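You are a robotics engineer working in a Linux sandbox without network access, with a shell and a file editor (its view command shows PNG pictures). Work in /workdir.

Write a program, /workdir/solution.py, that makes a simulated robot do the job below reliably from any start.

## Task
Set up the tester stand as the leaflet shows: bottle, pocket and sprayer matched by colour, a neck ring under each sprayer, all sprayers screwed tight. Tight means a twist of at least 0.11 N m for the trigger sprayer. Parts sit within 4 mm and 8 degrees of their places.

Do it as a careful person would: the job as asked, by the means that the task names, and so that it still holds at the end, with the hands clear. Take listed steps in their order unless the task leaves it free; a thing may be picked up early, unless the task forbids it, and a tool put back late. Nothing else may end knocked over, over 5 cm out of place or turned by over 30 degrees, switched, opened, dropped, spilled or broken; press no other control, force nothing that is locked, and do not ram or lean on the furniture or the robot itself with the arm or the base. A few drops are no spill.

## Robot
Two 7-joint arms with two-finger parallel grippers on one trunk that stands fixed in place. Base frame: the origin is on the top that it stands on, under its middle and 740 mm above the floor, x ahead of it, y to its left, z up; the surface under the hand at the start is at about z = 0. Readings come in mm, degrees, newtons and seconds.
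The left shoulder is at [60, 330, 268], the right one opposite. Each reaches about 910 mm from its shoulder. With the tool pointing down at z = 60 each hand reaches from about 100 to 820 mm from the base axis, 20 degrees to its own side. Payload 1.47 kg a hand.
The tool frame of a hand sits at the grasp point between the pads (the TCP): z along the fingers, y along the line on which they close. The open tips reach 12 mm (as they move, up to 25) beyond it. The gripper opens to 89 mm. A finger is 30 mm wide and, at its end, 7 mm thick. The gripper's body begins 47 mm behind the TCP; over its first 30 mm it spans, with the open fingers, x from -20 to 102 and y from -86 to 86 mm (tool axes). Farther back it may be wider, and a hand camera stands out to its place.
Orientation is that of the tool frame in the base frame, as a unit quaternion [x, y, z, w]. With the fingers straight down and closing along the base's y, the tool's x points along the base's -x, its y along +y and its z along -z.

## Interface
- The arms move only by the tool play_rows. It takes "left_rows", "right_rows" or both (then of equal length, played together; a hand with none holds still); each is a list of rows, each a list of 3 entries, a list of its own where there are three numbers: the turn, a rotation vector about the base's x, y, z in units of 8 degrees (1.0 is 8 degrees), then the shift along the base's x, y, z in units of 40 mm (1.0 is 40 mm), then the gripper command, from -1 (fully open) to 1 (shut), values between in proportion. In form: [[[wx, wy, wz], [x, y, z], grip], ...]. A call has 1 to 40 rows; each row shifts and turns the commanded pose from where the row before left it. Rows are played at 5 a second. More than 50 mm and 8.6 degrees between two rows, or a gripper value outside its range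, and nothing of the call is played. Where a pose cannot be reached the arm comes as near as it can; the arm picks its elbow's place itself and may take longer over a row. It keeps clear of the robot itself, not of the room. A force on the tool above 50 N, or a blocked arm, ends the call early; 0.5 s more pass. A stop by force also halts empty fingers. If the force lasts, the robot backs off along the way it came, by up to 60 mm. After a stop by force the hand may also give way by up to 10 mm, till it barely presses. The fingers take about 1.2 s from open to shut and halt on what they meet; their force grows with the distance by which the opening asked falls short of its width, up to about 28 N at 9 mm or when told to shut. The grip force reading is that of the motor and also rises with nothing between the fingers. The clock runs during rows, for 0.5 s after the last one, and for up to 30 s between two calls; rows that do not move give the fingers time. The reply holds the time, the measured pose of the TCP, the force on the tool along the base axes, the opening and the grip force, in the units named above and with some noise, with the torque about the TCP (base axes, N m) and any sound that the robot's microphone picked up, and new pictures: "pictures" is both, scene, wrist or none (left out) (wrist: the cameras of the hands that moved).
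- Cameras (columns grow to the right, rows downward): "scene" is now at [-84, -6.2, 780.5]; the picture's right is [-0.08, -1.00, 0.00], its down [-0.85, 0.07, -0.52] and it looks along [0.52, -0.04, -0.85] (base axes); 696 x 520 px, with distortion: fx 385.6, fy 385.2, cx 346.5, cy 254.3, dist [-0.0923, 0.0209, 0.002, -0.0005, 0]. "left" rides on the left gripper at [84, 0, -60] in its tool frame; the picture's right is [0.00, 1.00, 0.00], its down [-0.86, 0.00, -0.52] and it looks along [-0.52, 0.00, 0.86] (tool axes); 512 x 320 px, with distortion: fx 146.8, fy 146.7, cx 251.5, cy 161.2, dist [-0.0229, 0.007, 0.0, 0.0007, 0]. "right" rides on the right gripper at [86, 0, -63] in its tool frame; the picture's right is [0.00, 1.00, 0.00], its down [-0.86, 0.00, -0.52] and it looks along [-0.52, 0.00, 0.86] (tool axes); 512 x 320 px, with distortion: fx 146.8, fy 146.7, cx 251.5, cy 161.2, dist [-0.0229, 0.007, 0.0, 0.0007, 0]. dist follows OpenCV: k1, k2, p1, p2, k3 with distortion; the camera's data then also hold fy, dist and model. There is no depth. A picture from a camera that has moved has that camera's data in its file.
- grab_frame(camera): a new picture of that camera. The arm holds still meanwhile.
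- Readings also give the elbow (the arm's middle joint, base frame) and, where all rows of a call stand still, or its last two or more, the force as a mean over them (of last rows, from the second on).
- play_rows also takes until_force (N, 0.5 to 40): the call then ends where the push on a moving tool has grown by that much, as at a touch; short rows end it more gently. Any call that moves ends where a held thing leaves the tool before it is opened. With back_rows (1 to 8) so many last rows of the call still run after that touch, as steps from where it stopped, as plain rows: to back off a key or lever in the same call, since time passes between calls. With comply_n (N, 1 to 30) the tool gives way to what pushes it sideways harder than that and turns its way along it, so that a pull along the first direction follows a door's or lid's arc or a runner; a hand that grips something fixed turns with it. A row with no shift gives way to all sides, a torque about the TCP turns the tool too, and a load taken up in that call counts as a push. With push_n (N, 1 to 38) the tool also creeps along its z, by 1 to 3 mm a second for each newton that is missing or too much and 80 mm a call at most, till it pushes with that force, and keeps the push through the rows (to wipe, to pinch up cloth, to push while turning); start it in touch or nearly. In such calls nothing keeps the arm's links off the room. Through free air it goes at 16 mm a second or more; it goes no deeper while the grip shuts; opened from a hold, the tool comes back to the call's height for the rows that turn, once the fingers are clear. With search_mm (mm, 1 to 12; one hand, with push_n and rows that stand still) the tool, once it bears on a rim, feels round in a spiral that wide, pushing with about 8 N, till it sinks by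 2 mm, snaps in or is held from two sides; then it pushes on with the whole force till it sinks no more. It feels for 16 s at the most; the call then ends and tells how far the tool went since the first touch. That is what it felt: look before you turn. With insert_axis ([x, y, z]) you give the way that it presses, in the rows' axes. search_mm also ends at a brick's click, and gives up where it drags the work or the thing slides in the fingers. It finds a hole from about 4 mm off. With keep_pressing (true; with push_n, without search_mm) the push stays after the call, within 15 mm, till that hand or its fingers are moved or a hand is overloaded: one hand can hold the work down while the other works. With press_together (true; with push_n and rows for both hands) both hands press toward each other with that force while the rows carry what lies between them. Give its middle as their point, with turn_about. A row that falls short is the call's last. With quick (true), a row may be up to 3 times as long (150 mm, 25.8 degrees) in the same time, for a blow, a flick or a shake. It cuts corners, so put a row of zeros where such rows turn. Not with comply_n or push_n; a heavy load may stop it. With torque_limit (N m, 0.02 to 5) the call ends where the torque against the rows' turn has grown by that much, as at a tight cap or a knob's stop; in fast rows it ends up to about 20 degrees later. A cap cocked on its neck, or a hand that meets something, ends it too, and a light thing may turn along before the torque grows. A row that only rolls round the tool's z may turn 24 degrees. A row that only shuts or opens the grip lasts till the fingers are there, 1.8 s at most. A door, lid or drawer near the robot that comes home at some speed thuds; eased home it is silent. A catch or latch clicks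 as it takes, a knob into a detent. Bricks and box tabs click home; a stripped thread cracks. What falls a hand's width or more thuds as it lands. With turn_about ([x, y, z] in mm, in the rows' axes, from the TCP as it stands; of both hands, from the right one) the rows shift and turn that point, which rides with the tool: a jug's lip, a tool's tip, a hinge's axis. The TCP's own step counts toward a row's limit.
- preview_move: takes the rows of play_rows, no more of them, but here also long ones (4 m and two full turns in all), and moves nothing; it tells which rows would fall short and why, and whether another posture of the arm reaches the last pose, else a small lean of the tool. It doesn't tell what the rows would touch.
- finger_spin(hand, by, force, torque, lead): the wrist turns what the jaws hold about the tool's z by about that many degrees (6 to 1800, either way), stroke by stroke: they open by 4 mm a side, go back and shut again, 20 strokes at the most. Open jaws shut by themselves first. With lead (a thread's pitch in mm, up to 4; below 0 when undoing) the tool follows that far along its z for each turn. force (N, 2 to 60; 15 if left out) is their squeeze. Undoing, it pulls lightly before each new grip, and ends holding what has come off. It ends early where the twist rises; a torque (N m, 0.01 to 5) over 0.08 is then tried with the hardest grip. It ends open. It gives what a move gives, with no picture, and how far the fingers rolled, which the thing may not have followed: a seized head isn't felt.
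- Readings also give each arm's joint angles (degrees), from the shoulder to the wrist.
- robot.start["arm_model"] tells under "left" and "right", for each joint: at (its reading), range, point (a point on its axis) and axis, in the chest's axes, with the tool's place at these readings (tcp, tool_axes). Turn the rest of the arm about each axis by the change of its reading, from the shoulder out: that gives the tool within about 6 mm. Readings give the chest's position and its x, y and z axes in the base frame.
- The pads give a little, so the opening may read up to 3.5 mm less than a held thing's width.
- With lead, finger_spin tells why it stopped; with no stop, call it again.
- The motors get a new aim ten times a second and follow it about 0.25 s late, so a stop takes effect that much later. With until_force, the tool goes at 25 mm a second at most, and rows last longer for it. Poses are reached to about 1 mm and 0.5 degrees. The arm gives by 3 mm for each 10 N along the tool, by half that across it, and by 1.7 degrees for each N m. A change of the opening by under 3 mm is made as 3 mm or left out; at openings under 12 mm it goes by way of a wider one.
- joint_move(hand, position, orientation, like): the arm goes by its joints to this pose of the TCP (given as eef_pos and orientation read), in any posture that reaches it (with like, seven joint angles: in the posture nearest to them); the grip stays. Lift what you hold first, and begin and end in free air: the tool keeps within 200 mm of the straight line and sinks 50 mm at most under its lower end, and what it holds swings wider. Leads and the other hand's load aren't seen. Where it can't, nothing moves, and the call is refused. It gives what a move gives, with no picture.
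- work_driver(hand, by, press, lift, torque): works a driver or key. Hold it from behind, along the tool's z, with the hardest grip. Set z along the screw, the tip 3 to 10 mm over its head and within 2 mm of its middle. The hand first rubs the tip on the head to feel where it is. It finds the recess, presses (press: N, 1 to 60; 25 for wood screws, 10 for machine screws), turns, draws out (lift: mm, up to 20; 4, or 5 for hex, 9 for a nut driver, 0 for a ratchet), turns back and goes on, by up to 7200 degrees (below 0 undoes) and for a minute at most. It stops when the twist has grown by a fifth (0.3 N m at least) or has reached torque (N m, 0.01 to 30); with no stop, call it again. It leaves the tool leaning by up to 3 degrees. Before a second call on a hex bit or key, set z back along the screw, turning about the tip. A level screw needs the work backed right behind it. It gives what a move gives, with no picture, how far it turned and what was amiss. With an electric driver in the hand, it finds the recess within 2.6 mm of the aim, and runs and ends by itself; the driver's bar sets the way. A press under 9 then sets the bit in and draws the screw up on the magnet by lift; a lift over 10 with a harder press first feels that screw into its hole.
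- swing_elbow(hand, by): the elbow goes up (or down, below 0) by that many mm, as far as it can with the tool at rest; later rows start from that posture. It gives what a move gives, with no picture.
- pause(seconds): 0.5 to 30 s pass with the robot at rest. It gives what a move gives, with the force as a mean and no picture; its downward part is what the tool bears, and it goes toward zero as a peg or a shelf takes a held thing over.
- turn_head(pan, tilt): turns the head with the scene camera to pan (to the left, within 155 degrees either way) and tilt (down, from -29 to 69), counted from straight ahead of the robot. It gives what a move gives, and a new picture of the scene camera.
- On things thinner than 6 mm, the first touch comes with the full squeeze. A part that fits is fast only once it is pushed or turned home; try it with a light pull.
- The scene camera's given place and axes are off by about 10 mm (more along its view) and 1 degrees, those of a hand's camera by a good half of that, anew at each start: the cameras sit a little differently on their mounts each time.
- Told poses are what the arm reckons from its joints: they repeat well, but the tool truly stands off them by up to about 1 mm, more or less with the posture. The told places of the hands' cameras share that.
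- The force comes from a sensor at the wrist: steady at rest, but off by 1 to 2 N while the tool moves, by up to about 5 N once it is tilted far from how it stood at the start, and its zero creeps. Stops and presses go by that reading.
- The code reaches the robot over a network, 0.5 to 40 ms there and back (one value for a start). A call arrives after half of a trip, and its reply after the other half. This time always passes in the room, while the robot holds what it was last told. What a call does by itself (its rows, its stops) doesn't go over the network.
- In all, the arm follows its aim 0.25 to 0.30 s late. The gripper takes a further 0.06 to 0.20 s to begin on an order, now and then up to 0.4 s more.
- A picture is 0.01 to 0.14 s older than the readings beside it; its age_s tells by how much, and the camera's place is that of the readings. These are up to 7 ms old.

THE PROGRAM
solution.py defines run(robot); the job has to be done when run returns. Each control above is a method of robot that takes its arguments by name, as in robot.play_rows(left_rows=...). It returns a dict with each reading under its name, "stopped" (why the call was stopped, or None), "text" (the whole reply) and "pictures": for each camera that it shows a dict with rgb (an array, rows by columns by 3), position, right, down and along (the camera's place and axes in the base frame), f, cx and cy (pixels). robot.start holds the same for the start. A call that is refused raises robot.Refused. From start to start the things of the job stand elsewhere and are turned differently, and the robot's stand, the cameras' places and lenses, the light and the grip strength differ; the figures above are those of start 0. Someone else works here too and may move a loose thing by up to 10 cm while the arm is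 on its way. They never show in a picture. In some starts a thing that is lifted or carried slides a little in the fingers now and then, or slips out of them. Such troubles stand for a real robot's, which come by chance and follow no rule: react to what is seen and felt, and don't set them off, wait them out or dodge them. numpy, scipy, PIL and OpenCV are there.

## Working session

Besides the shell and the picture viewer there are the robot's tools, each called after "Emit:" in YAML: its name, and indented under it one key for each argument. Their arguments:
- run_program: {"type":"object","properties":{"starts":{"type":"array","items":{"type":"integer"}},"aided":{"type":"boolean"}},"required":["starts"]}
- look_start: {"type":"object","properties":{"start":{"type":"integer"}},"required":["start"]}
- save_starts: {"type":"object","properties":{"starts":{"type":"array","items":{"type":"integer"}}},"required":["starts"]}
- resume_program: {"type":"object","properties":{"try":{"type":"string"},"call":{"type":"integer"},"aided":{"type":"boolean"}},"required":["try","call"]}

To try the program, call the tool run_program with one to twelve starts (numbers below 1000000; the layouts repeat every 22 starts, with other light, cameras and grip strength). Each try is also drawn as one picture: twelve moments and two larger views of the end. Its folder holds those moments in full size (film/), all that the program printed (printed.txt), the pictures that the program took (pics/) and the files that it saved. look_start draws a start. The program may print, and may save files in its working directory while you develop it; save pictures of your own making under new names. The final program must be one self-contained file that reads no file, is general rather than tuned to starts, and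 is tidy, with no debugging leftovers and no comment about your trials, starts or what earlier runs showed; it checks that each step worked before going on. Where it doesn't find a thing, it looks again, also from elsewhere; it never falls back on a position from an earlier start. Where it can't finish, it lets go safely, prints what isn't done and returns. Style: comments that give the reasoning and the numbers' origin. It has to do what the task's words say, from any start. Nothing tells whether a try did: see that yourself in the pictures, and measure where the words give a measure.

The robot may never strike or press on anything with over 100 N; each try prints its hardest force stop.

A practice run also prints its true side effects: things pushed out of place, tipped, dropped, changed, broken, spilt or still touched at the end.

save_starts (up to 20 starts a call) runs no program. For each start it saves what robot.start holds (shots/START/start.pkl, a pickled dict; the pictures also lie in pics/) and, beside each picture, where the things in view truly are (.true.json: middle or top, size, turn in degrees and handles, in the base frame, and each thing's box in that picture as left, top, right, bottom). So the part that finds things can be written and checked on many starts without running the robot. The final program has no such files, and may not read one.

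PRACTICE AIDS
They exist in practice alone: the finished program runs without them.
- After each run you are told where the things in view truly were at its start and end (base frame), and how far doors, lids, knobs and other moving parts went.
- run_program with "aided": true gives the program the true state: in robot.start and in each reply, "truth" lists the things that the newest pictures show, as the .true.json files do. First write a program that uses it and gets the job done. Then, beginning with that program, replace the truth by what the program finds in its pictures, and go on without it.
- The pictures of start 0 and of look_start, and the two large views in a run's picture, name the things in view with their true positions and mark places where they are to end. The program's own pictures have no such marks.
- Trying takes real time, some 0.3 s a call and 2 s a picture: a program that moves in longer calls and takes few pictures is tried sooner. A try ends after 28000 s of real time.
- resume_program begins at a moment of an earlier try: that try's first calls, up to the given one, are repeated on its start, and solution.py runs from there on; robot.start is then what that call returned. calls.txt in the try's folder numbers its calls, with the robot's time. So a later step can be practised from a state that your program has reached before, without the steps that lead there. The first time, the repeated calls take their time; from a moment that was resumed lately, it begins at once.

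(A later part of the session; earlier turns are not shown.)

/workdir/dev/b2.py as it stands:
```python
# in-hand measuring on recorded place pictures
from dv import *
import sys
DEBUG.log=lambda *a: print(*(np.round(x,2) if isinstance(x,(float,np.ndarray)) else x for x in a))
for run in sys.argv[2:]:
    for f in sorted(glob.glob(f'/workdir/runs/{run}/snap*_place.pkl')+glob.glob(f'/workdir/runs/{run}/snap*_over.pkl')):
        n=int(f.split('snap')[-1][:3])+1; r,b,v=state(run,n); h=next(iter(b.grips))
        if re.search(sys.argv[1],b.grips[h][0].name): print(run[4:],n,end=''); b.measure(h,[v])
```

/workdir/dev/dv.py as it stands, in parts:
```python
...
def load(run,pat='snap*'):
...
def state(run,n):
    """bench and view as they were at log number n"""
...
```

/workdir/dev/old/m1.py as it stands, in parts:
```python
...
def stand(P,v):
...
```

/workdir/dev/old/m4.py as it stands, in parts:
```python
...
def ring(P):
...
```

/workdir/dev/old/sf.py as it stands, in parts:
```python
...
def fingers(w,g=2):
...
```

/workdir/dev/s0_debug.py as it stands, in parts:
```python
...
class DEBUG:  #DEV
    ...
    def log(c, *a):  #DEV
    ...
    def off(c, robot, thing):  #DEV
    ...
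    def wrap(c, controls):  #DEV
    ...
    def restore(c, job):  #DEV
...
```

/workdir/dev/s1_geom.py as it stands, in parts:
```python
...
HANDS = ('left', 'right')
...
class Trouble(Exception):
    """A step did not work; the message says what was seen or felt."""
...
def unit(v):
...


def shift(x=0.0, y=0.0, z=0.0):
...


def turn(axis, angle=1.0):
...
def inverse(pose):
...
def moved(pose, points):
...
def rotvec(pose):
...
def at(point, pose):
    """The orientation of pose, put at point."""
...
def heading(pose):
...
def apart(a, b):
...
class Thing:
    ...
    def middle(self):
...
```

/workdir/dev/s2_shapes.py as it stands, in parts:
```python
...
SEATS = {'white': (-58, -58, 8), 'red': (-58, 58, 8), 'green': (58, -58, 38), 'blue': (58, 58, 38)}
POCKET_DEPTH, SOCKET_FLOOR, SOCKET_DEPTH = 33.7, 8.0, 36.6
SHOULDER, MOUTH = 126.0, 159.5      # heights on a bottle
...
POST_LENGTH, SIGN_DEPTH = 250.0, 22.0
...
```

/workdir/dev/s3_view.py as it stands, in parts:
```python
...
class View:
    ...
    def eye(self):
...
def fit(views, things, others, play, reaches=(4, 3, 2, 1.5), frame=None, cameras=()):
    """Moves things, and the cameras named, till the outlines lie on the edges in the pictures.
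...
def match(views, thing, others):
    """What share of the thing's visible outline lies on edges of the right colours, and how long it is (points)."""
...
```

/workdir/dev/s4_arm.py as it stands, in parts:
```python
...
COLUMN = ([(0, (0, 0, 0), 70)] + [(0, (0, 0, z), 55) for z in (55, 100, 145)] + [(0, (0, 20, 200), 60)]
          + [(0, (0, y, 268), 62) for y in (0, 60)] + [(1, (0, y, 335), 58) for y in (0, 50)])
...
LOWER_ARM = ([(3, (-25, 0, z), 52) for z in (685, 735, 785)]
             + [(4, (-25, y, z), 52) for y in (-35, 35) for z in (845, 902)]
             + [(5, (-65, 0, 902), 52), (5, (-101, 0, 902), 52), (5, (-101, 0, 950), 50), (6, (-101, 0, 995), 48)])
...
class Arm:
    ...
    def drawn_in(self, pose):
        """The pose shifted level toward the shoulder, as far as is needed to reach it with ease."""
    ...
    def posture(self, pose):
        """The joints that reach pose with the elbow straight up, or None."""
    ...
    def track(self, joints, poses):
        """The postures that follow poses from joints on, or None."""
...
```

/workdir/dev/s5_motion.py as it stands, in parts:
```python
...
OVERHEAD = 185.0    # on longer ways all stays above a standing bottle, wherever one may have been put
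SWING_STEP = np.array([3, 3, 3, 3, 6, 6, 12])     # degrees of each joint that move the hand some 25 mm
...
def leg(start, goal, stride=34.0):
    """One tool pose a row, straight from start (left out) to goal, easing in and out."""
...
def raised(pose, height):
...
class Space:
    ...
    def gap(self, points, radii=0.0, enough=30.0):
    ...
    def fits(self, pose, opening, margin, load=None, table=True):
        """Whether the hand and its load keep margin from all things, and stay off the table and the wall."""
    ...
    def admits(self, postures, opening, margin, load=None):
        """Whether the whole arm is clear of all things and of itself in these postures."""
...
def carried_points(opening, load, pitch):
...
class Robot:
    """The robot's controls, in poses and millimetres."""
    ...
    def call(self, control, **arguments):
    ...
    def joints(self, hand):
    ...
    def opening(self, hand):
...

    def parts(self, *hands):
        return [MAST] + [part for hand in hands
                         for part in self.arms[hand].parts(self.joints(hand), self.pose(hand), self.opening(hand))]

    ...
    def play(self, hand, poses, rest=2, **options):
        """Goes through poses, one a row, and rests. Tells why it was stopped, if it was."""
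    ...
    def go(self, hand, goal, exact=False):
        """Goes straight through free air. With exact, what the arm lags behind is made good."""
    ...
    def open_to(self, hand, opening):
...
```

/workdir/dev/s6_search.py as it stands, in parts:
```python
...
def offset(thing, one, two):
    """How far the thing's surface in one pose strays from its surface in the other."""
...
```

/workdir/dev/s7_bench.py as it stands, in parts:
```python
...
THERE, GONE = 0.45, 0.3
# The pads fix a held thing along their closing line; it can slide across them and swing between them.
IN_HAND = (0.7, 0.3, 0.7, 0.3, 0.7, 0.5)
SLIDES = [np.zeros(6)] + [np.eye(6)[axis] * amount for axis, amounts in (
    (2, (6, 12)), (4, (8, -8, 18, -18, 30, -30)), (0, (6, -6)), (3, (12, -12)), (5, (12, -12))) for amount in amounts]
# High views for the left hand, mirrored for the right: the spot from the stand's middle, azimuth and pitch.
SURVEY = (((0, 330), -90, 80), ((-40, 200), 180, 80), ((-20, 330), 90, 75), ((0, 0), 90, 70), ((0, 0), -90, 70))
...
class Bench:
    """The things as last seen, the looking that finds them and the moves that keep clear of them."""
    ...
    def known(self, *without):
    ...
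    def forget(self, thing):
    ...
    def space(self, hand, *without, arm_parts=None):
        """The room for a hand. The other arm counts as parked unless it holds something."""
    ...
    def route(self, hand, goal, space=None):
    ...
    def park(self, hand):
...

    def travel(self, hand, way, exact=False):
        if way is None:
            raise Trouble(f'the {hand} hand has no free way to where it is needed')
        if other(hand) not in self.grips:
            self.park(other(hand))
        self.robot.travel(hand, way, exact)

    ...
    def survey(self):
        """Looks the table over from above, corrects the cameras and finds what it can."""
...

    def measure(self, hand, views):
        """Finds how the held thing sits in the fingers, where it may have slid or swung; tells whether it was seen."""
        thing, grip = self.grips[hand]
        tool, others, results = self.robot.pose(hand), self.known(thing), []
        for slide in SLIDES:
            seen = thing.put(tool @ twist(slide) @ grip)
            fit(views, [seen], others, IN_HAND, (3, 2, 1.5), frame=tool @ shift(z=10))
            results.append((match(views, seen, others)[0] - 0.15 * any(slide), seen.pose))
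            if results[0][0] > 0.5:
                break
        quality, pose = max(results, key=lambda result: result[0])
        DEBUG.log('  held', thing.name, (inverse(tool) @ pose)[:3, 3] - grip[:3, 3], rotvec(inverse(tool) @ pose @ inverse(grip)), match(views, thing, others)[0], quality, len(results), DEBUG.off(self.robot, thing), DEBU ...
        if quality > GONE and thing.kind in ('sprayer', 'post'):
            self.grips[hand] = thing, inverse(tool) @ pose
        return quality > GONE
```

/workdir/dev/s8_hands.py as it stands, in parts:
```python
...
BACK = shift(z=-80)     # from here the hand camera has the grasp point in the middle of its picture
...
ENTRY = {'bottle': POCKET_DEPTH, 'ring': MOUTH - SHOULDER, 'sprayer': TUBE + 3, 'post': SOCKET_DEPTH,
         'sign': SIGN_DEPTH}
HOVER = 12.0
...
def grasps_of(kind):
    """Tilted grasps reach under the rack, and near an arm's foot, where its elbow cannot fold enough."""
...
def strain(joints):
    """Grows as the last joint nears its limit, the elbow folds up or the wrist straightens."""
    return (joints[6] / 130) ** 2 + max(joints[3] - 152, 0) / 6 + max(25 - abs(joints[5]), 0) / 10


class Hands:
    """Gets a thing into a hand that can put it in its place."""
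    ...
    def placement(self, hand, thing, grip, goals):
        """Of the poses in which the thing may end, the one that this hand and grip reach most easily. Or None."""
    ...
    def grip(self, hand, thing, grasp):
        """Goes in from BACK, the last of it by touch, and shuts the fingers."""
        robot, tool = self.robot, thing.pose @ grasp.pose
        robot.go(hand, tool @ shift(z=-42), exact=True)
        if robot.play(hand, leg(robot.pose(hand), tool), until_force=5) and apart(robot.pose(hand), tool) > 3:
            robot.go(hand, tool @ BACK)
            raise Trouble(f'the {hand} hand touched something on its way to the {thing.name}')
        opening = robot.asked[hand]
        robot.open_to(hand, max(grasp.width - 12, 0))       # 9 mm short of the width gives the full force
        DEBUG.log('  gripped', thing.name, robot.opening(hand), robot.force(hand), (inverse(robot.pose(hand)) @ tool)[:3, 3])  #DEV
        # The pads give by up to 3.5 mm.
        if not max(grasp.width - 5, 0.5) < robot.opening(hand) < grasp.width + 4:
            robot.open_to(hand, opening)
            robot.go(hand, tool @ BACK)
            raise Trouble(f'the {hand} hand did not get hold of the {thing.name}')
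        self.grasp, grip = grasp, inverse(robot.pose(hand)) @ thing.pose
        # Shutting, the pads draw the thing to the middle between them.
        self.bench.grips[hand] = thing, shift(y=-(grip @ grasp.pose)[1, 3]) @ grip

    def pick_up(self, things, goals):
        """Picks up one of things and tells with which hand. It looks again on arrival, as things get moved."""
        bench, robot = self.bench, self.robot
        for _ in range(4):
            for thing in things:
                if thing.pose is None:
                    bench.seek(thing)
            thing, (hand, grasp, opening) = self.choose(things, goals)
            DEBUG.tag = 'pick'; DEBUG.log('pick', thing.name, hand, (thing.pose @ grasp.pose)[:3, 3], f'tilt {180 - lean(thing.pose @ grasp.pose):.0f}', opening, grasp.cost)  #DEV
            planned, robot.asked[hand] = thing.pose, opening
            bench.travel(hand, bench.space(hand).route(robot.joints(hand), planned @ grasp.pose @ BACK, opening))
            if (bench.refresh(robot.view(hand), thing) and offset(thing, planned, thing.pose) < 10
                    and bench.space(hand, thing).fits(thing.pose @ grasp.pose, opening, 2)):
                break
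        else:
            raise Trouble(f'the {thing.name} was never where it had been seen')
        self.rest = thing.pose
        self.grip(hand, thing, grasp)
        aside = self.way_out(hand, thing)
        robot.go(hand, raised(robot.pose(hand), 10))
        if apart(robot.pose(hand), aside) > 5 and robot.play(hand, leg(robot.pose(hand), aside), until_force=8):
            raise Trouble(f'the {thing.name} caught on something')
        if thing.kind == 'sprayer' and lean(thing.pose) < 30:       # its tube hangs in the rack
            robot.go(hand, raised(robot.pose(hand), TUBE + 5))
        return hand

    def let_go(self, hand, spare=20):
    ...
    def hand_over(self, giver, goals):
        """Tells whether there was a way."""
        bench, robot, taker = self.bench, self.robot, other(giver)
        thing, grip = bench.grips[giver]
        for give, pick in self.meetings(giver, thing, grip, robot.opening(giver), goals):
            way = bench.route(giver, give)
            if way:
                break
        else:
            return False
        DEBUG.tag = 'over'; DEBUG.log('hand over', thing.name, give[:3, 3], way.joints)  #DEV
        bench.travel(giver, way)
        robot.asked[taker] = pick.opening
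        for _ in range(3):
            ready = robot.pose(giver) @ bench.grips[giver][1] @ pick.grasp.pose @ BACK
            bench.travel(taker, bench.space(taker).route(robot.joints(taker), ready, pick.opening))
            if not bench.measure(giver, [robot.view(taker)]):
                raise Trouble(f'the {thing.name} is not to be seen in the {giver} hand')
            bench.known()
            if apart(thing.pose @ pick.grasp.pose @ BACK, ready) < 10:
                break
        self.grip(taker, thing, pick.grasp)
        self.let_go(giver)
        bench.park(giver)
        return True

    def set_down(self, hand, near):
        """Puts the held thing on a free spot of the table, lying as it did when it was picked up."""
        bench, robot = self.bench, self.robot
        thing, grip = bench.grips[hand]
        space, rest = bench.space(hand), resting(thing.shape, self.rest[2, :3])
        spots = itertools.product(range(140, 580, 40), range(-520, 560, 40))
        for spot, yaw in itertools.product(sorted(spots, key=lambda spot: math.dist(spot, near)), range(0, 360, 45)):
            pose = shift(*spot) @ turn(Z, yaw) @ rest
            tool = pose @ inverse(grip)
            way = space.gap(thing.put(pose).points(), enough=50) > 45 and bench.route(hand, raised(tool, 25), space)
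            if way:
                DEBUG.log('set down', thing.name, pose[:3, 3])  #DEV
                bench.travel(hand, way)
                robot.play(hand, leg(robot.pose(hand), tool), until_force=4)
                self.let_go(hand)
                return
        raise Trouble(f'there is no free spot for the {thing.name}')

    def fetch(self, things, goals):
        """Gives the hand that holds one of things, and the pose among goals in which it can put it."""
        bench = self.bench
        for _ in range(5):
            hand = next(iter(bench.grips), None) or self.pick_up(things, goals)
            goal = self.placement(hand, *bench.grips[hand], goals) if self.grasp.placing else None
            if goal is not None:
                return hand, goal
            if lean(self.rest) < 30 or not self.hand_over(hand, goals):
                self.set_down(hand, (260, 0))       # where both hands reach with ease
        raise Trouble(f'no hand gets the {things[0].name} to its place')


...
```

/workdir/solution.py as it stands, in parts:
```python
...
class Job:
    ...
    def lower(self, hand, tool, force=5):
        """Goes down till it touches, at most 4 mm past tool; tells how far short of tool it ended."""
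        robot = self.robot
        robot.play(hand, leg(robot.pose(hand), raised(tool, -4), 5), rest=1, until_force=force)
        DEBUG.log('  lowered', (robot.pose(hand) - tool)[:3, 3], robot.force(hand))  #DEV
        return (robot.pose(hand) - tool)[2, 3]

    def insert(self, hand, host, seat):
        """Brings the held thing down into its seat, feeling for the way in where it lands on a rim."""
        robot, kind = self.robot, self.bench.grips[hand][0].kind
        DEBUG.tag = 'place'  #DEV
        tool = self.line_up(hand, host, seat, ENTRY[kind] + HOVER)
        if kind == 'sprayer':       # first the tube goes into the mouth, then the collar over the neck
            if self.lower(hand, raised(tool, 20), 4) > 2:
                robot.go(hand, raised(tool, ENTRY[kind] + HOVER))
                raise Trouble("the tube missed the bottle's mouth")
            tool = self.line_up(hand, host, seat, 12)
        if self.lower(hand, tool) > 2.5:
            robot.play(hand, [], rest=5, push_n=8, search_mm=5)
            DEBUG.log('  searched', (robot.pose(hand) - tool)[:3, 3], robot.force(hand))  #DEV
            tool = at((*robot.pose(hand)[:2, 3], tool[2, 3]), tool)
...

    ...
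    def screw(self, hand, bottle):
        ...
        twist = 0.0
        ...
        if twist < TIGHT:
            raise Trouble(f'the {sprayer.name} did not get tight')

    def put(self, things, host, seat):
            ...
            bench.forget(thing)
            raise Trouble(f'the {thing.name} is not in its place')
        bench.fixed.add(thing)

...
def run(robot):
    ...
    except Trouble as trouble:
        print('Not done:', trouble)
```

```bash
cd /workdir/dev; export OMP_NUM_THREADS=1; cat > s9_job.py <<'E'
from s8_hands import *  #DEV

# ---------------------------------------------------------------- the job

THREAD, PITCH = 1080.0, 3.0     # three turns from where the thread takes, so the nozzle ends as it began
TIGHT = 0.18            # N m: well over the 0.11 asked for; the seal gives about 0.22 before the hard stop
THREADED = MOUTH - 4    # the height of a sprayer's collar on its bottle where the thread takes
HALF_TURNS = [turn(Z, yaw) for yaw in (0, 180)]
ALIKE = {'bottle': HALF_TURNS, 'sign': HALF_TURNS, 'ring': [turn(Z, yaw) for yaw in range(0, 360, 15)],
         'post': [turn(Z, yaw) @ turn(X, flip) for yaw in range(0, 360, 90) for flip in (0, 180)],
         'sprayer': [np.eye(4)]}
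SEATED = (1.5, 1.5, 0.3, 0.5, 0.5, 2)       # how far a thing that is in place may be from where it is thought
ATTEMPTS = 6


class Job:
    def __init__(self, controls):
        controls = DEBUG.wrap(controls)  #DEV
        self.robot = Robot(controls)
        self.bench = Bench(self.robot)
        self.hands = Hands(self.bench)
        self.screwed = {}       # how far each sprayer on a bottle has been turned
        DEBUG.restore(self)  #DEV

    # ------------------------------------------------------------ putting a thing in its place

    def line_up(self, hand, host, seat):
        """Brings the held thing over its seat on host; gives the tool's pose for the seat itself.

        Both are measured in one picture, so that most of the camera's error drops out.
        """
        bench, robot = self.bench, self.robot
        thing, seen = bench.grips[hand][0], host.put(host.pose)
        height = ENTRY[thing.kind] + HOVER
        for _ in range(3):
            bench.travel(hand, bench.route(hand, raised(seen.pose @ seat, height) @ inverse(bench.grips[hand][1])))
            view = robot.view(hand)
            bench.measure(hand, view, IN_HAND)
            seen.pose = host.pose
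            fit([view], [seen], bench.known(host), SEATED)
            miss = offset(thing, thing.pose, raised(seen.pose @ seat, height))
            DEBUG.log('  line up', host.name, seen.middle() - host.middle(), match([view], seen, bench.known(host))[0], 'miss', miss, DEBUG.off(robot, seen))  #DEV
            if miss < 4:
                break
        return seen.pose @ seat @ inverse(bench.grips[hand][1])

    def lower(self, hand, tool, force=5):
        """Goes down till it touches, at most 4 mm past tool; tells how far short of tool it ended."""
        robot = self.robot
        robot.touch(hand, raised(tool, -4), force)
        DEBUG.log('  lowered', (robot.pose(hand) - tool)[:3, 3], robot.force(hand))  #DEV
        return (robot.pose(hand) - tool)[2, 3]

    def feel_in(self, hand, tool, rim, enough):
        """Lowers the held thing over a rim, that high over its seat, till it is less than enough short of tool.

        Where it lands on the rim, the torque at the wrist tells on which side. A ring, collar or socket is
        then moved toward that side, a bottle or post away from it. It is lifted for that, as it would
        drag a loose bottle or post along.
        """
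        robot, (thing, grip) = self.robot, self.bench.grips[hand]
        step = {'bottle': -1.6, 'post': -1.0}.get(thing.kind, 1.0)
        for _ in range(12):
            robot.go(hand, raised(tool, rim + 4), exact=True)
            free = robot.wrench(hand)
            rim = self.lower(hand, tool)
            if rim < enough:
                return
            landed = robot.pose(hand)
            robot.go(hand, raised(landed, -2.5))        # the arm's give makes some 8 N of that
            force, torque = robot.wrench(hand) - free
            points = moved(robot.pose(hand) @ grip, thing.shape.corners) - robot.pose(hand)[:3, 3]
            axis = (robot.pose(hand) @ grip - robot.pose(hand))[:3, 3]
            depth = axis[2] if thing.kind == 'sprayer' else points[:, 2].min()
            side = ((depth * force + 1000 * np.cross(Z, torque)) / max(force[2], 1) - axis) * (1, 1, 0)
            DEBUG.log('  pressed', (robot.pose(hand) - tool)[:3, 3], force, torque, 'side', side)  #DEV
            if force[2] > 2:
                tool = shift(*unit(side) * step) @ at((*landed[:2, 3], tool[2, 3]), tool)
                robot.go(hand, raised(landed, 2))
        raise Trouble(f'the {thing.name} does not go in')

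    def put(self, things, host, seat):
        """Puts one of things on its seat, which is given in the host's frame."""
        bench, robot, kind = self.bench, self.robot, things[0].kind
        hand, goal = self.hands.fetch(things, [host.pose @ seat @ alike for alike in ALIKE[kind]])
        DEBUG.tag = 'place'  #DEV
        tool, thing = self.line_up(hand, host, inverse(host.pose) @ goal), bench.grips[hand][0]
        if kind == 'sprayer':       # first the tube goes into the mouth, then the collar over the neck
            robot.go(hand, raised(tool, ENTRY[kind] + 6), exact=True)
            if self.lower(hand, raised(tool, 20), 3) > 0:
                robot.go(hand, raised(tool, ENTRY[kind] + HOVER))
                raise Trouble("the tube missed the bottle's mouth")
            self.feel_in(hand, tool, MOUTH - THREADED + 1, 2.2)
            bench.known()
            del bench.grips[hand]
            self.screwed[thing] = 0.0
        else:
            # A thing that has slid in the fingers is seated that much sooner.
            self.feel_in(hand, tool, ENTRY[kind] + 2, 10)
            self.hands.let_go(hand)
            self.check(hand, thing, goal)
        bench.fixed.add(thing)

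    def check(self, hand, thing, goal):
        bench = self.bench
        DEBUG.tag = 'check'  #DEV
        view, thing.pose = self.robot.view(hand), goal
        fit([view], [thing], bench.known(thing), SEATED)
        quality = match([view], thing, bench.known(thing))[0]
        DEBUG.log('placed', thing.name, thing.middle() - thing.put(goal).middle(), rotvec(thing.pose @ inverse(goal)), quality, DEBUG.off(self.robot, thing), 't', self.robot.reading['time'])  #DEV
        if quality < GONE:
            bench.forget(thing)
            raise Trouble(f'the {thing.name} is not in its place')

    # ------------------------------------------------------------ screwing

    def swivel(self, hand, sprayer, angle, **options):
        """Turns the gripped sprayer clockwise about its own axis; tells why it was stopped, if it was."""
        robot, axis = self.robot, shift(*sprayer.pose[:3, 3])
        start, count = robot.pose(hand), math.ceil(abs(angle) / 8)
        poses = [axis @ turn(Z, -angle * (k + 1) / count) @ inverse(axis) @ start for k in range(count)]
        stopped = robot.play(hand, poses, **options)
        turned = heading(start) - heading(robot.pose(hand))
        turned = turned % 360 if stopped and abs(wrap(turned)) > 20 else angle + wrap(turned - angle)
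        self.screwed[sprayer] += turned
        sprayer.pose = axis @ shift(z=-PITCH * turned / 360) @ turn(Z, -turned) @ inverse(axis) @ sprayer.pose
        return stopped

    def regrip(self, hand, sprayer):
        """Lets go of the head and takes it again half a turn back; it is oblong, so less will not do."""
        robot, shut = self.robot, self.robot.asked[hand]
        tool = sprayer.pose @ grasps_of('sprayer')[0].pose
        tool = max((tool, tool @ turn(Z, 180)), key=lambda pose: -pose[:3, 0] @ robot.pose(hand)[:3, 0])
        robot.open_to(hand, 50)
        clear = raised(robot.pose(hand), 34)
        robot.play(hand, leg(robot.pose(hand), clear) + [clear @ turn(Z, -20 * k) for k in range(1, 10)], rest=0)
        robot.go(hand, raised(tool, 34))
        robot.go(hand, tool, exact=True)
        robot.open_to(hand, shut)

    def screw(self, sprayer, bottle):
        """Screws the sprayer down in strokes, each as long as the wrist allows."""
        robot = self.robot
        hand = min(HANDS, key=lambda hand: apart(robot.pose(hand), sprayer.pose))
        arm, zero = robot.arms[hand], robot.torque(hand)[2]
        DEBUG.log('  engaged', sprayer.pose[:3, 3] - bottle.pose[:3, 3], heading(sprayer.pose), heading(bottle.pose), zero)  #DEV
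        while True:
            tool, left = robot.pose(hand), THREAD - self.screwed[sprayer]
            room = max(angle for angle in range(0, 260, 20) if angle == 0 or arm.track(
                robot.joints(hand), [tool @ turn(Z, part) for part in range(20, angle + 1, 20)]))
            last = left + 15 <= room
            stopped = room and self.swivel(hand, sprayer, left - 35 if last else min(room, left - 60),
                                           push_n=4, torque_limit=0.15)
            DEBUG.log('  stroke', self.screwed[sprayer], (robot.pose(hand) - sprayer.pose)[:3, 3], robot.force(hand), robot.torque(hand)[2] - zero, robot.joints(hand)[6], robot.opening(hand), (stopped or '')[:60])  #DEV
            if last or stopped:
                break
            self.regrip(hand, sprayer)
        # A stop by torque backs off again, so the end is felt for in small steps.
        twist = 0.0
        while twist < TIGHT and self.screwed[sprayer] < THREAD + 15:
            self.swivel(hand, sprayer, 8 if twist < 0.06 else 3)
            twist = robot.torque(hand)[2] - zero
            DEBUG.log('  tighten', self.screwed[sprayer], twist, heading(sprayer.pose))  #DEV
        if twist < TIGHT:
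            raise Trouble(f'the {sprayer.name} did not get tight')
        robot.open_to(hand, 50)
        robot.go(hand, raised(robot.pose(hand), 60))
        self.check(hand, sprayer, sprayer.pose)
        del self.screwed[sprayer]

    # ------------------------------------------------------------ the whole

    def next_step(self):
        """What the leaflet asks for next, as words and as an action; None when all is done."""
        bench = self.bench
        for colour, bottle in bench.bottles.items():
            if bottle not in bench.fixed:
                return f'the {bottle.name} in its pocket', lambda: self.put([bottle], bench.stand, shift(*SEATS[colour]))
        loose = [ring for ring in bench.rings if ring not in bench.fixed]
        for bottle in reversed(bench.bottles.values()):
            if all(ring in loose or apart(ring.pose, raised(bottle.pose, SHOULDER)) > 20 for ring in bench.rings):
                loose.sort(key=lambda ring: 1e4 if ring.pose is None else apart(ring.pose, bottle.pose))
                return f'a ring on the {bottle.name}', lambda: self.put(loose, bottle, shift(z=SHOULDER))
        for colour, sprayer in bench.sprayers.items():
            bottle = bench.bottles[colour]
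            if sprayer in self.screwed:
                return f'the {sprayer.name} screwed tight', lambda: self.screw(sprayer, bottle)
            if sprayer not in bench.fixed:
                # The thread takes wherever it is begun, so the nozzle is set to the front of the stand.
                seat = inverse(bottle.pose) @ at(moved(bottle.pose, Z * THREADED), bench.stand.pose)
                return f'the {sprayer.name} on its bottle', lambda: self.put([sprayer], bottle, seat)
        if bench.post not in bench.fixed:
            return 'the post in its socket', lambda: self.put([bench.post], bench.stand,
                                                              shift(z=SOCKET_FLOOR + POST_LENGTH / 2))
        if bench.sign not in bench.fixed:
            post = bench.post
            post.pose = min((post.pose @ alike for alike in ALIKE['post']),
                            key=lambda pose: np.linalg.norm(pose - bench.stand.pose))
            return 'the sign on the post', lambda: self.put([bench.sign], post, shift(z=POST_LENGTH / 2 - SIGN_DEPTH))
        return None

    def work(self):
        self.bench.survey()
        failures = collections.Counter()
        while step := self.next_step():
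            try:
                step[1]()
            except Trouble as trouble:
                DEBUG.log('TROUBLE', step[0], '-', trouble, 't', self.robot.reading['time'])  #DEV
                failures[step[0]] += 1
                if failures[step[0]] == ATTEMPTS or failures.total() > 3:
                    raise Trouble(f'{step[0]} and what follows: {trouble}') from None
                self.hands.recover()
        for hand in HANDS:
            self.bench.park(hand)


def run(robot):
    try:
        Job(robot).work()
    except Trouble as trouble:
        print('Not done:', trouble)
E
python - <<'E'
s=open('s5_motion.py').read()
s=s.replace('''    def parts(self, *hands):''','''    def wrench(self, hand):
        """Force and torque on the tool at rest."""
        self.call('pause', seconds=0.5)
        return np.array([self.reading[f'{hand}_mean force'], self.torque(hand)])

    def parts(self, *hands):''')
s=s.replace('''    def travel(self, hand, way, exact=False):''','''    def touch(self, hand, goal, force):
        """Goes straight and slowly toward goal, till the push has grown by force; tells whether it stopped."""
        return bool(self.play(hand, leg(self.pose(hand), goal, 5), rest=1, until_force=force))

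    def travel(self, hand, way, exact=False):''')
open('s5_motion.py','w').write(s)

s=open('s7_bench.py').read()
a=s.index("    def measure(self")
s=s[:a]+'''    def measure(self, hand, view, play):
        """Finds how the held thing sits in the fingers, where it may have slid or swung."""
        thing, grip = self.grips[hand]
        tool, others, results = self.robot.pose(hand), self.known(thing), []
        for slide in SLIDES:
            seen = thing.put(tool @ twist(slide) @ grip)
            fit([view], [seen], others, play, (3, 2, 1.5, 1.5), frame=tool @ shift(z=10))
            results.append((match([view], seen, others)[0] - 0.06 * any(slide), seen.pose))
            if results[-1][0] > 0.58:
                break
        quality, pose = max(results, key=lambda result: result[0])
        DEBUG.log('  held', thing.name, (inverse(tool) @ pose)[:3, 3] - grip[:3, 3], rotvec(inverse(tool) @ pose @ inverse(grip)), quality, len(results), DEBUG.off(self.robot, thing), DEBUG.off(self.robot, thing.put(pose)))  #DEV
        if quality < GONE:
            raise Trouble(f'the {thing.name} is not to be seen in the {hand} hand')
        self.grips[hand] = thing, inverse(tool) @ pose
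'''
a=s.index("IN_HAND ="); b=s.index("# High views")
s=s[:a]+'''IN_HAND, ACROSS_HAND = (1, 0.3, 1, 0.3, 1, 0.5), (2, 0.7, 2, 3, 3, 2)
SLIDES = [np.zeros(6)] + [np.eye(6)[axis] * amount for axis, amounts in (
    (2, (3, 6, 9, 13)), (4, (4, -4, 9, -9, 15, -15, 24, -24)), (0, (4, -4, 8, -8))) for amount in amounts]
'''+s[b:]
open('s7_bench.py','w').write(s)

s=open('s8_hands.py').read()
s=s.replace("return (joints[6] / 130) ** 2 + max(joints[3] - 152, 0) / 6 + max(25 - abs(joints[5]), 0) / 10","return ((joints[6] / 130) ** 2 + max(joints[3] - 152, 0) / 6 + max(55 - joints[3], 0) / 15\n            + max(25 - abs(joints[5]), 0) / 10)")
s=s.replace("the elbow folds up or the wrist straightens","the elbow folds up or straightens, or the wrist straightens")
s=s.replace("if robot.play(hand, leg(robot.pose(hand), tool), until_force=5) and","if robot.touch(hand, tool, 5) and")
s=s.replace('''        self.grasp, grip = grasp, inverse(robot.pose(hand)) @ thing.pose
        # Shutting, the pads draw the thing to the middle between them.
        self.bench.grips[hand] = thing, shift(y=-(grip @ grasp.pose)[1, 3]) @ grip
''','''        # Shutting, the pads draw the thing to the middle between them and turn it square to them.
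        missed = inverse(robot.pose(hand)) @ tool
        self.grasp = grasp
        self.bench.grips[hand] = thing, twist(np.r_[missed[:3, 3], rotvec(missed)] * (1, 0, 1, 0, 1, 0)) @ inverse(grasp.pose)
''')
s=s.replace("robot.play(hand, leg(robot.pose(hand), aside), until_force=8):","robot.touch(hand, aside, 8):")
s=s.replace('''            if not bench.measure(giver, [robot.view(taker)]):
                raise Trouble(f'the {thing.name} is not to be seen in the {giver} hand')
''','''            bench.measure(giver, robot.view(taker), ACROSS_HAND)
''')
s=s.replace("robot.play(hand, leg(robot.pose(hand), tool), until_force=4)","robot.touch(hand, tool, 4)")
s=s.replace('''    def fetch(self''','''    def recover(self):
        """After trouble: notes what has left the fingers."""
        bench, robot = self.bench, self.robot
        robot.call('pause', seconds=2)      # for empty fingers to shut and what fell to come to rest
        bench.known()
        for hand in list(bench.grips):
            if robot.opening(hand) < robot.asked[hand] + 1.5:
                DEBUG.log('  dropped', robot.pose(hand)[:3, 3], [(t['centre'], t['tilt']) for t in DEBUG.truth if bench.grips[hand][0].kind in t['name']])  #DEV
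                bench.forget(bench.grips.pop(hand)[0])

    def fetch(self''')
open('s8_hands.py','w').write(s)
s=open('b2.py').read().replace("b.measure(h,[v])","b.measure(h,v,IN_HAND if h==v.cam else ACROSS_HAND)"); open('b2.py','w').write(s)
E
python b2.py . 014_start0 014_start6 014_start9 | cut -c1-150; python build.py resume 014_start0 41
```

```text
start0 17  held white bottle [-6.4  0.1  0.1] [-0.   0.4  0. ] 0.52 17 off [ 0.4  0.1 -0.6] off [-5.4  0.1  3. ]
start0 20  held red bottle [ 1.   0.2 -0.7] [-0.1  0.6  0. ] 0.66 1 off [ 0.6  0.9 -1. ] off [ 0.5  0.7 -0.3]
start0 23  held green bottle [ 1.6  0.2 -0.3] [-0.1  0.7  0. ] 0.67 1 off [ 0.8  0.8 -0.1] off [1.5 1.  0.1]
start0 26  held blue bottle [ 1.9  0.  -0.8] [-0.   0.8 -0. ] 0.68 1 off [ 0.4  0.3 -0.4] off [1.  0.9 0.3]
start0 29  held ring [ 0.1  0.1 -0.2] [-0.  -0.2  0. ] 0.75 1 off [ 0.6  0.1 -0.2] off [ 0.8  0.2 -0. ]
start0 32  held ring [-0.1  0.  -0.1] [-0.  0.  0.] 0.52 17 off [ 0.8  0.3 -0.2] off [ 0.7  0.2 -0. ]
start0 35  held ring [-0.1 -0.  -0.1] [0.  0.1 0. ] 0.64 1 off [0.5 0.5 0.5] off [0.4 0.4 0.6]
start0 38  held ring [ 0.3  0.  -0.1] [-0.  -0.2  0. ] 0.75 1 off [ 0.6 -0.6 -0.5] off [ 0.8 -0.5 -0.5]
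start0 41  held white sprayer [-0.3  0.  -0.1] [-0.1 -0.2  0.1] 0.7 1 off [ 1.   0.9 -0.5] off [ 0.7  0.8 -0.3]
start0 42  held white sprayer [-0.4 -0.2 -0.1] [ 0.  -0.4 -0. ] 0.71 1 off [0.6 0.8 0.2] off [-0.   1.   0.4]
start6 17  held white bottle [ 0.8 -0.2 -0.6] [0.1 0.6 0. ] 0.65 1 off [-0.5  0.4 -0.5] off [-0.6  0.5  0. ]
start6 20  held red bottle [1.5 0.3 1.4] [-0.1  0.3  0. ] 0.46 17 off [0.9 0.1 3. ] off [ 1.9 -0.4  1.7]
start9 17  held white bottle [ 0.1  0.7 -1.1] [-0.2  0.4  0.2] 0.78 1 off [ 1.   0.9 -0.5] off [1.1 0.6 0.5]
start9 20  held red bottle [ 1.1  0.  -0.9] [-0.   0.5 -0. ] 0.66 1 off [-0.4 -0.3  0.1] off [-0.1 -0.   0.9]
start9 23  held green bottle [ 0.8 -0.  -0.3] [0.  0.6 0. ] 0.64 1 off [-1.  -0.4  0.1] off [-1.  -0.4  0.3]
start9 26  held blue bottle [-0.9  1.5 -0.4] [-0.3 -0.1  0.5] 0.72 1 off [-1.5  0.5 -1. ] off [-2.1 -0.2 -0.1]
resume at call ['219']
1750 lines
```

```bash
cd /workdir/dev; export OMP_NUM_THREADS=1; python - <<'E'
s=open('s7_bench.py').read()
s=s.replace("results.append((match([view], seen, others)[0] - 0.06 * any(slide), seen.pose))","# Its weight draws it out along the fingers; any other slide has to be much plainer to be believed.\n            doubt = 0.02 if slide[2] else 0.14 * any(slide)\n            results.append((match([view], seen, others)[0] - doubt, seen.pose))")
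open('s7_bench.py','w').write(s)
E
python build.py resume 014_start0 41
cat > lg.sh <<'E'
#!/bin/bash
# lg.sh RUN [tail] [grep -v pattern]
grep '^\[' /workdir/runs/$1/log.txt | grep -v -E "${3:-\] find}" | sed -e 's/  */ /g; s/\[ /[/g; s/ \]/]/g' | cut -c1-${W:-170} | tail -${2:-40}
E
chmod +x lg.sh
```

```text
resume at call ['219']
1752 lines
```

Emit:
resume_program:
  try: "014_start0"
  call: 219
  aided: true

```text
start 0: the program ran to its end; ended at 1155 s after 375 calls; force stops 0; side effects: ts post is still touched; picture: runs/015_start0/film.png
truly, at the start (base frame, mm): spray bottle middle [362.0, 150.0, 80.0], turned 9.0 degrees; neck ring middle [199.0, -247.0, 9.0], turned -180.0 degrees; spray bottle middle [381.0, 350.0, 80.0], turned -119.0 degrees; neck ring middle [317.0, -308.0, 9.0], turned -59.0 degrees; spray bottle middle [448.0, 240.0, 80.0], turned -176.0 degrees; neck ring middle [277.0, -377.0, 9.0], turned -93.0 degrees; spray bottle middle [228.0, 248.0, 80.0], turned -109.0 degrees; neck ring middle [337.0, -449.0, 9.0], turned 16.0 degrees; square post middle [258.0, -16.0, 8.0], turned -104.0 degrees; tester sign middle [505.0, 360.0, 45.0], turned -123.0 degrees; trigger sprayer middle [531.0, -331.0, 18.0], turned -164.0 degrees; trigger sprayer middle [412.0, -192.0, 17.0], turned 88.0 degrees; trigger sprayer middle [422.0, -440.0, 96.0], turned -90.0 degrees; trigger sprayer middle [422.0, -320.0, 96.0], turned -90.0 degrees
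truly, at the end (base frame, mm): spray bottle middle [458.0, 8.0, 118.0], turned 87.0 degrees; neck ring middle [457.0, -107.0, 173.0], turned -177.0 degrees; spray bottle middle [458.0, -108.0, 118.0], turned -93.0 degrees; neck ring middle [458.0, 7.0, 173.0], turned -98.0 degrees; spray bottle middle [342.0, 8.0, 88.0], turned 87.0 degrees; neck ring middle [342.0, 8.0, 143.0], turned -7.0 degrees; spray bottle middle [342.0, -107.0, 88.0], turned -91.0 degrees; neck ring middle [342.0, -107.0, 143.0], turned -177.0 degrees; square post middle [270.0, -131.0, 192.0], turned 115.0 degrees; tester sign middle [505.0, 360.0, 45.0], turned -123.0 degrees; trigger sprayer middle [450.0, 8.0, 158.0], turned -88.0 degrees; trigger sprayer middle [450.0, -109.0, 158.0], turned -86.0 degrees; trigger sprayer middle [334.0, 8.0, 128.0], turned -87.0 degrees; trigger sprayer middle [334.0, -108.0, 128.0], turned -83.0 degrees
Not done: the post in its socket and what follows: the left hand has no free way to where it is needed
```

```bash
cd /workdir/dev; ./lg.sh 015_start0 140
```

```text
[42 281s] held white sprayer [-0.39 0.03 -0.27] [-0.06 -0.19 -0.01] 0.69 1 off [0.8 0.1 -0.3] off [0.3 0.1 -0.]
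[42 281s] line up white bottle [0.31 0.2 0.] 0.81 miss 1.45 off [1. 0.2 -0.3]
[42 287s] lowered [0.4 -0.1 -3.9] [0. 0.2 0.5]
[42 291s] lowered [-0.05 0.24 0.39] [-0.1 0.7 1.2]
[42 291s] engaged [0.1 0.6 155.9] -0.24 179.98 -0.01
[42 296s] stroke 120.00 [-0.9 -0.1 54.4] [-0.5 0. 3.4] 0.02 150.90 26.00 
[42 310s] stroke 320.33 [0.1 -0.1 54.] [-2.4 0.2 3.8] 0.03 168.80 26.00 
[42 324s] stroke 500.73 [-0.9 1.1 54.6] [-0.3 -1.2 3.9] 0.00 169.30 26.00 
[42 340s] stroke 680.88 [-0.2 -0.6 53.9] [-1.1 0.6 4.] 0.03 168.10 26.00 
[42 356s] stroke 860.73 [-0.9 -0.4 54.5] [-0.6 0.4 3.7] 0.03 166.70 26.00 
[42 371s] stroke 1019.53 [-0.1 -0.4 54.] [-1.8 -1.1 4.3] 0.03 147.10 26.00 
[42 381s] stroke 1045.03 [0.4 0.5 53.6] [-0.6 -0.1 4.6] 0.02 1.00 26.00 
[42 382s] tighten 1053.34 0.02 26.42
[42 384s] tighten 1060.83 0.07 18.93
[42 385s] tighten 1064.07 0.10 15.69
[42 387s] tighten 1066.97 0.13 12.79
[42 388s] tighten 1069.73 0.14 10.03
[42 389s] tighten 1072.72 0.17 7.04
[42 391s] tighten 1075.70 0.20 4.06
[43 394s] placed white sprayer [0.21 -0.19 0.01] [0.04 0.07 0.64] 0.74 off [0.7 -0.2 -0.1] t 531.00
[43 396s] pick red sprayer right [430.5 -439.6 176.3] tilt 0 48 0.00
[44 399s] see red sprayer [0.06 -0.19 -0.] 0.81 off [0.2 0.2 -0.5]
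[44 404s] gripped red sprayer 26.00 [0.1 0.4 0.7] [0.47 -0.39 -0.05]
[45 413s] held red sprayer [-0.23 -0.25 0.19] [0.05 0.03 -0.11] 0.70 1 off [-0. 0.3 -0.4] off [-0.2 0.5 -0.6]
[45 413s] line up red bottle [-0.47 0.28 0.01] 0.77 miss 1.13 off [1.6 1.6 -0.2]
[45 419s] lowered [-0.1 -0.2 -3.6] [0.2 0.1 0.3]
[45 424s] lowered [1. 1. 4.7] [0. 0. 0.6]
[45 426s] pressed [0.6 0.9 4.6] [0.3 -0.2 3.6] [-0.02 0.09 0.] side [-28.9 -3.5 0.]
[45 432s] lowered [-0.5 0.4 4.9] [0.4 0.7 0.4]
[45 435s] pressed [-0. 0.7 4.8] [-0.6 -0.1 3.7] [-0.11 0.04 0.] side [-2.7 -29.2 0.]
[45 441s] lowered [0.4 0.5 4.9] [-0.1 0.4 1.4]
[45 445s] pressed [-0.1 0.7 4.8] [0.1 -0.1 4.] [0. 0.02 0.01] side [-6.1 1.5 0.]
[45 450s] lowered [0.3 0.6 4.8] [-0.2 0.1 0.9]
[45 453s] pressed [0.3 -0.2 4.8] [-0.3 -0.2 4.1] [-0.07 0.07 0.] side [-13.3 -14.7 0.]
[45 459s] lowered [-0.1 -0.5 4.6] [-0.3 0.3 1.]
[45 462s] pressed [-0.3 -0.2 4.6] [-0.3 -0.8 3.8] [-0.08 -0.1 0.] side [30.5 -10. -0.]
[45 469s] lowered [-0.3 0.3 4.6] [-0.1 0.1 0.8]
[45 472s] pressed [-0.5 0.7 4.5] [0.3 -0.8 4.] [-0.03 -0.04 0.01] side [5.5 3.6 0.]
[45 478s] lowered [0.4 0.6 4.7] [0.1 0.4 1.]
[45 482s] pressed [-0. 0.9 4.7] [0. -0.2 3.8] [-0.05 0. 0.01] side [-0.9 -10.3 0.]
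[45 488s] lowered [-0.11 -0.1 -0.2] [-0.2 -0.2 1.1]
[45 488s] engaged [-1.3 0.8 155.3] 0.11 -0.03 0.00
[45 493s] stroke 120.25 [-0. -0.2 54.] [-0.4 0.1 3.7] 0.01 169.80 26.00 
[45 509s] stroke 300.41 [0.3 -0.4 54.] [-0.2 -2.1 4.5] 0.02 169.50 26.00 
[45 525s] stroke 480.92 [-0.1 0. 54.1] [-0.2 -1.3 4.3] 0.02 170.00 26.00 
[45 541s] stroke 641.13 [0.4 -0.3 53.7] [-0.3 -0.5 4.2] 0.02 149.80 26.00 
[45 556s] stroke 841.08 [0.1 -0.2 54.6] [-0.6 -1.9 3.7] 0.02 170.00 26.00 
[45 570s] stroke 1020.06 [0.4 -0.3 54.1] [-0.1 0.1 3.8] 0.02 168.70 26.00 
[45 579s] stroke 1044.94 [1. -0.5 53.7] [-0.7 -0.1 3.5] 0.01 14.10 26.00 
[45 581s] tighten 1052.78 -0.02 27.33
[45 582s] tighten 1060.74 0.04 19.37
[45 584s] tighten 1068.37 0.11 11.74
[45 585s] tighten 1071.59 0.13 8.52
[45 586s] tighten 1074.46 0.15 5.65
[45 588s] tighten 1077.10 0.18 3.01
[46 591s] placed red sprayer [0.17 -0.3 0.03] [-0.02 0.1 0.14] 0.83 off [-0.1 0.4 -0.6] t 736.70
[46 598s] pick green sprayer right [359.2 -196.5 31.4] tilt 1 16.20 1.20
[47 604s] see green sprayer [-0.13 -0.51 -0.11] 0.77 off [0.2 0.8 0.7]
[47 614s] gripped green sprayer 3.90 [0.1 0.4 1.] [1.38 -0.97 1.2]
[47 617s] way out [(327, [0.0, 0.0]), (4650, [35.0, 20.0]), (5705, [-80.0, 0.0])]
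[47 622s] hand over green sprayer [262.6 -166.7 192.6] [5.2 -11.2 1.4 143. 34.3 90.6 -109.1]
[48 633s] held green sprayer [-0.22 0.14 -0.19] [-0.94 0.12 0.06] 0.71 1 off [0.5 -0.2 0.8] off [0.6 -0.3 0.6]
[48 638s] gripped green sprayer 26.00 [-1. -0.4 3.2] [0.03 0.47 0.11]
[49 650s] held green sprayer [-0.19 -0.01 -0.36] [0.01 -0.38 0.02] 0.70 1 off [0.4 -0.3 -0.3] off [0. -0.3 0.1]
[49 650s] line up green bottle [0.21 -0.41 0.] 0.70 miss 1.31 off [-0. 0.4 -0.2]
[49 656s] lowered [0.2 -0.6 -4.3] [0.8 -0.4 0.7]
[49 660s] lowered [-0.14 0.65 0.79] [0.6 -0.3 1.1]
[49 660s] engaged [0.1 -0.5 156.3] -0.14 -179.94 0.03
[49 668s] stroke 220.13 [-0.6 0. 53.5] [1.3 -0.1 3.8] 0.02 -162.60 26.00 
[49 681s] stroke 400.49 [-0.4 0.7 53.2] [0.2 -0.1 4.6] 0.01 -162.60 26.00 
[49 698s] stroke 580.49 [0.5 0.2 53.3] [-0.4 0.2 3.4] 0.02 -161.40 26.00 
[49 715s] stroke 760.64 [1. 0.3 53.8] [-0.6 0.1 3.6] 0.02 -161.40 26.00 
[49 733s] stroke 940.85 [-0. 0.2 53.9] [-0.3 0.2 3.4] 0.01 -160.40 26.00 
[49 748s] stroke 1044.97 [-0.1 0. 53.6] [-0.8 1.5 5.1] 0.01 -88.90 26.00 
[49 750s] tighten 1053.17 0.01 26.69
[49 751s] tighten 1060.88 0.07 18.98
[49 753s] tighten 1063.78 0.10 16.08
[49 755s] tighten 1066.89 0.11 12.97
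[49 757s] tighten 1069.77 0.14 10.10
[49 759s] tighten 1072.53 0.16 7.33
[49 761s] tighten 1075.74 0.19 4.12
[50 764s] placed green sprayer [-1.3 0.09 -0.02] [0.01 -0.35 -0.38] 0.78 off [-0.8 -0.1 0.3] t 906.90
[50 768s] pick blue sprayer right [556.6 -315. 34.2] tilt 4 26.20 0.70
[51 776s] see blue sprayer [-0.17 -0.19 -0.09] 0.78 off [1.8 0.3 1.5]
[51 781s] gripped blue sprayer 3.90 [-0.2 0.6 0.9] [0.75 0.89 0.4]
[51 784s] way out [(20, [20.0, -35.0]), (20, [20.0, 35.0]), (20, [35.0, -20.0])]
[51 789s] hand over blue sprayer [243.3 -152.9 201.] [1.4 -31.8 0.6 159.9 46.4 83.4 85.2]
[52 800s] held blue sprayer [-0.77 1.23 -0.29] [0.45 -0.03 -1.19] 0.76 1 off [-0.8 -1.7 -0.5] off [-1.1 -1.4 0.3]
[52 806s] gripped blue sprayer 26.00 [-1.1 0.1 2.6] [-0.34 0.55 0.03]
[53 818s] held blue sprayer [0.54 -0.03 0.22] [0.01 0.09 -0.05] 0.61 1 off [-0.5 -0. -2.] off [0. 0. -2.2]
[53 818s] line up blue bottle [0.52 -0.26 -0.] 0.68 miss 0.65 off [0. -0.2 -0.2]
[53 823s] lowered [-0.1 0. -3.8] [0.1 -0.4 -0.2]
[53 828s] lowered [0.4 -0.2 3.2] [0.4 -0.1 0.8]
[53 832s] pressed [0.7 -0.3 3.1] [-0.2 0.5 3.6] [0.03 0.03 0.01] side [-5.9 0.9 0.]
[53 839s] lowered [0.49 -0.06 -1.13] [0.2 0.2 0.6]
[53 839s] engaged [1.1 -0.6 154.4] -0.30 -179.87 0.03
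[53 846s] stroke 200.16 [-0.2 -0.3 53.8] [0.5 1.2 4.1] 0.01 -159.70 26.00 
[53 859s] stroke 380.41 [-0.2 -0.4 54.2] [-1.8 0.7 3.8] 0.01 -159.10 26.00 
[53 872s] stroke 560.41 [0.1 -0.9 54.1] [-1.7 0.5 4.4] 0.02 -159.20 26.00 
[53 884s] stroke 740.41 [-0.4 -0. 53.9] [-2.1 0.9 3.2] 0.01 -158.50 26.00 
[53 897s] stroke 920.77 [-0.1 0.2 53.9] [-1.6 -0.2 4.3] 0.01 -158.70 26.00 
[53 908s] stroke 1045.13 [-0.1 -0.2 53.8] [-1.7 -0.6 3.4] 0.02 -103.40 26.00 
[53 909s] tighten 1053.30 0.01 26.40
[53 910s] tighten 1061.03 0.06 18.67
[53 911s] tighten 1063.92 0.08 15.79
[53 913s] tighten 1066.93 0.11 12.77
[53 914s] tighten 1070.03 0.13 9.67
[53 915s] tighten 1072.79 0.15 6.91
[53 916s] tighten 1076.12 0.17 3.58
[53 917s] tighten 1078.87 0.18 0.83
[54 920s] placed blue sprayer [-0.93 0.19 0.] [-0.06 -0.27 0.73] 0.80 off [0.2 -0.2 -1.6] t 1092.70
[54 922s] pick post right [256. -50.1 28.] tilt 0 38 0.88
[55 928s] see post [0.23 0.62 0.] 0.60 off [1.8 1.3 -0.]
[55 932s] gripped post 16.00 [-0.5 -0.3 1.7] [-0.36 -0.2 -0.29]
[55 935s] way out [(0, [0.0, 0.0]), (20, [-40.0, 0.0]), (20, [-35.0, -20.0])]
[55 939s] hand over post [285.6 -164.8 183.2] [2.3 -25.3 1.3 155.4 43.6 75.5 -132.9]
[56 951s] held post [-0.32 0.2 -0.95] [0.35 0.63 0.27] 0.71 1 off [-0.2 0.9 0.6] off [0.3 0.2 1.]
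[56 956s] gripped post 16.00 [-1.7 0.4 1.8] [0.81 0.06 -0.16]
[56 962s] TROUBLE the post in its socket - the left hand has no free way to where it is needed t 1147.20
[56 964s] TROUBLE the post in its socket - the left hand has no free way to where it is needed t 1149.80
[56 966s] TROUBLE the post in its socket - the left hand has no free way to where it is needed t 1152.50
[56 968s] TROUBLE the post in its socket - the left hand has no free way to where it is needed t 1155.10
```

```bash
cd /workdir/dev; export OMP_NUM_THREADS=1; cat >> dv.py <<'E'
def setjoints(r,h,j,opening=None):
    p=r.arms[h].tool(j); r.reading=dict(r.reading); r.reading[h+'_joint angles']=list(j); r.reading[h+'_eef_pos']=list(p[:3,3]); r.reading[h+'_orientation']=Rotation.from_matrix(p[:3,:3]).as_quat().tolist()
    if opening is not None: r.reading[h+'_grip_width']=opening
def why(sp,P,op,margin,load=None,tag=''):
    arm=sp.arm
    if P is None: print('  ',tag,'track fails'); return False
    for k,q in enumerate(P):
        if sp.admits([q],op,margin,load): continue
        balls,radii,pose=arm.balls(q),arm.radii,arm.tool(q); column,lower=slice(len(COLUMN)),slice(-len(LOWER_ARM),None)
        hand=moved(pose,carried_points(op,load,4.)); near=np.vstack([np.c_[hand,np.full(len(hand),3.)],np.c_[balls[lower],radii[lower]]])
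        g=[sp.gap(balls[i:i+1],radii[i]) for i in range(column.stop,len(balls))]; d,i=sp.tree.query(hand)
        print('  ',tag,f'{k}/{len(P)}',q,'column %.0f arm %.0f (ball %d) hand %.1f at'%((cdist(near[:,:3],balls[column])-near[:,3:]-radii[column]).min(),min(g),np.argmin(g)+column.stop,d.min()),sp.tree.data[i[d.argmin()]],'zmin %.0f xmax %.0f'%(hand[:,2].min(),hand[:,0].max())); return False
    return True
def whyroute(sp,j,goal,op,load=None):
    arm=sp.arm; start=arm.tool(j); print('goal',goal[:3,3],arm.posture(goal),sp.fits(goal,op,3,load))
    hang=max(-(carried_points(op,load,10.)@p[2,:3]).min() for p in (start,goal))
    for height in OVERHEAD+hang+np.array([0,40,80,120,170]):
        first,last=(p if p[2,3]>=height else arm.drawn_in(raised(p,height-p[2,3])) for p in (start,goal))
        over=arm.posture(last); print(' h %.0f'%height,over,sp.fits(first,op,15,load),sp.fits(last,op,15,load))
        if over is None: continue
        why(sp,arm.track(over,leg(last,goal)),op,3,load,'down'); T=arm.track(j,leg(start,first)); why(sp,T,op,1,load,'up')
        if T: why(sp,np.linspace(T[-1],over,2+int(np.abs((over-T[-1])/SWING_STEP).max())),op,15,load,'swing')
E
cat > /tmp/o.py <<'E'
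from dv import *
r,b,v=state('015_start0',56); H=Hands(b); b.known(); th=b.post; h='left'; arm=r.arms[h]
take=r.pose(h)@inverse(BACK); setjoints(r,h,arm.track(r.joints(h),leg(r.pose(h),take))[-1],16); setjoints(r,'right',r.arms['right'].parked)
b.grips={h:(th,inverse(take)@th.pose)}
goal=H.placement(h,*b.grips[h],[b.stand.pose@shift(z=133)@a for a in ALIKE['post']])
whyroute(b.space(h),r.joints(h),raised(goal,48.6)@inverse(b.grips[h][1]),16,b.load(h))
R=[pickle.load(open(f,'rb'))['last'] for f in sorted(glob.glob('/workdir/runs/014_start9/snap01[5-9]*')+glob.glob('/workdir/runs/014_start9/snap02*'))]
A=np.array([np.r_[np.subtract(x['right_ft_force'],x['right_mean force']),x['right_torque']] for x in R]); np.set_printoptions(precision=3); print(A.std(0)); print(np.corrcoef(A.T)[:3,3:]); print(R[0]['right_orientation'])
E
python - < /tmp/o.py
```

```text
goal [400.6 -48.8 299.3] [ 48.1   6.2   0.   97.6  -0.2  76.5 -42. ] True
 h 428 [ 48.1  11.3   0.   69.7  -0.2  99.4 -42.1] True True
   swing 18/25 [ 52.4  -1.9   0.2  87.1  -0.2  84.  -31.4] column 244 arm inf (ball 9) hand 11.6 at [ 410.6 -107.3  223.3] zmin 200 xmax 410
 h 468 [ 48.1  16.7   0.   54.9  -0.2 108.8 -42.1] True True
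   swing 20/27 [ 52.    3.6   0.1  72.7  -0.2  93.8 -32.3] column 258 arm inf (ball 9) hand 10.8 at [ 410.3 -103.4  237.9] zmin 243 xmax 415
 h 508 None True True
 h 548 None True True
 h 598 None True TrueTraceback (most recent call last):
  File "<stdin>", line 8, in <module>
KeyError: 'right_mean force'
```

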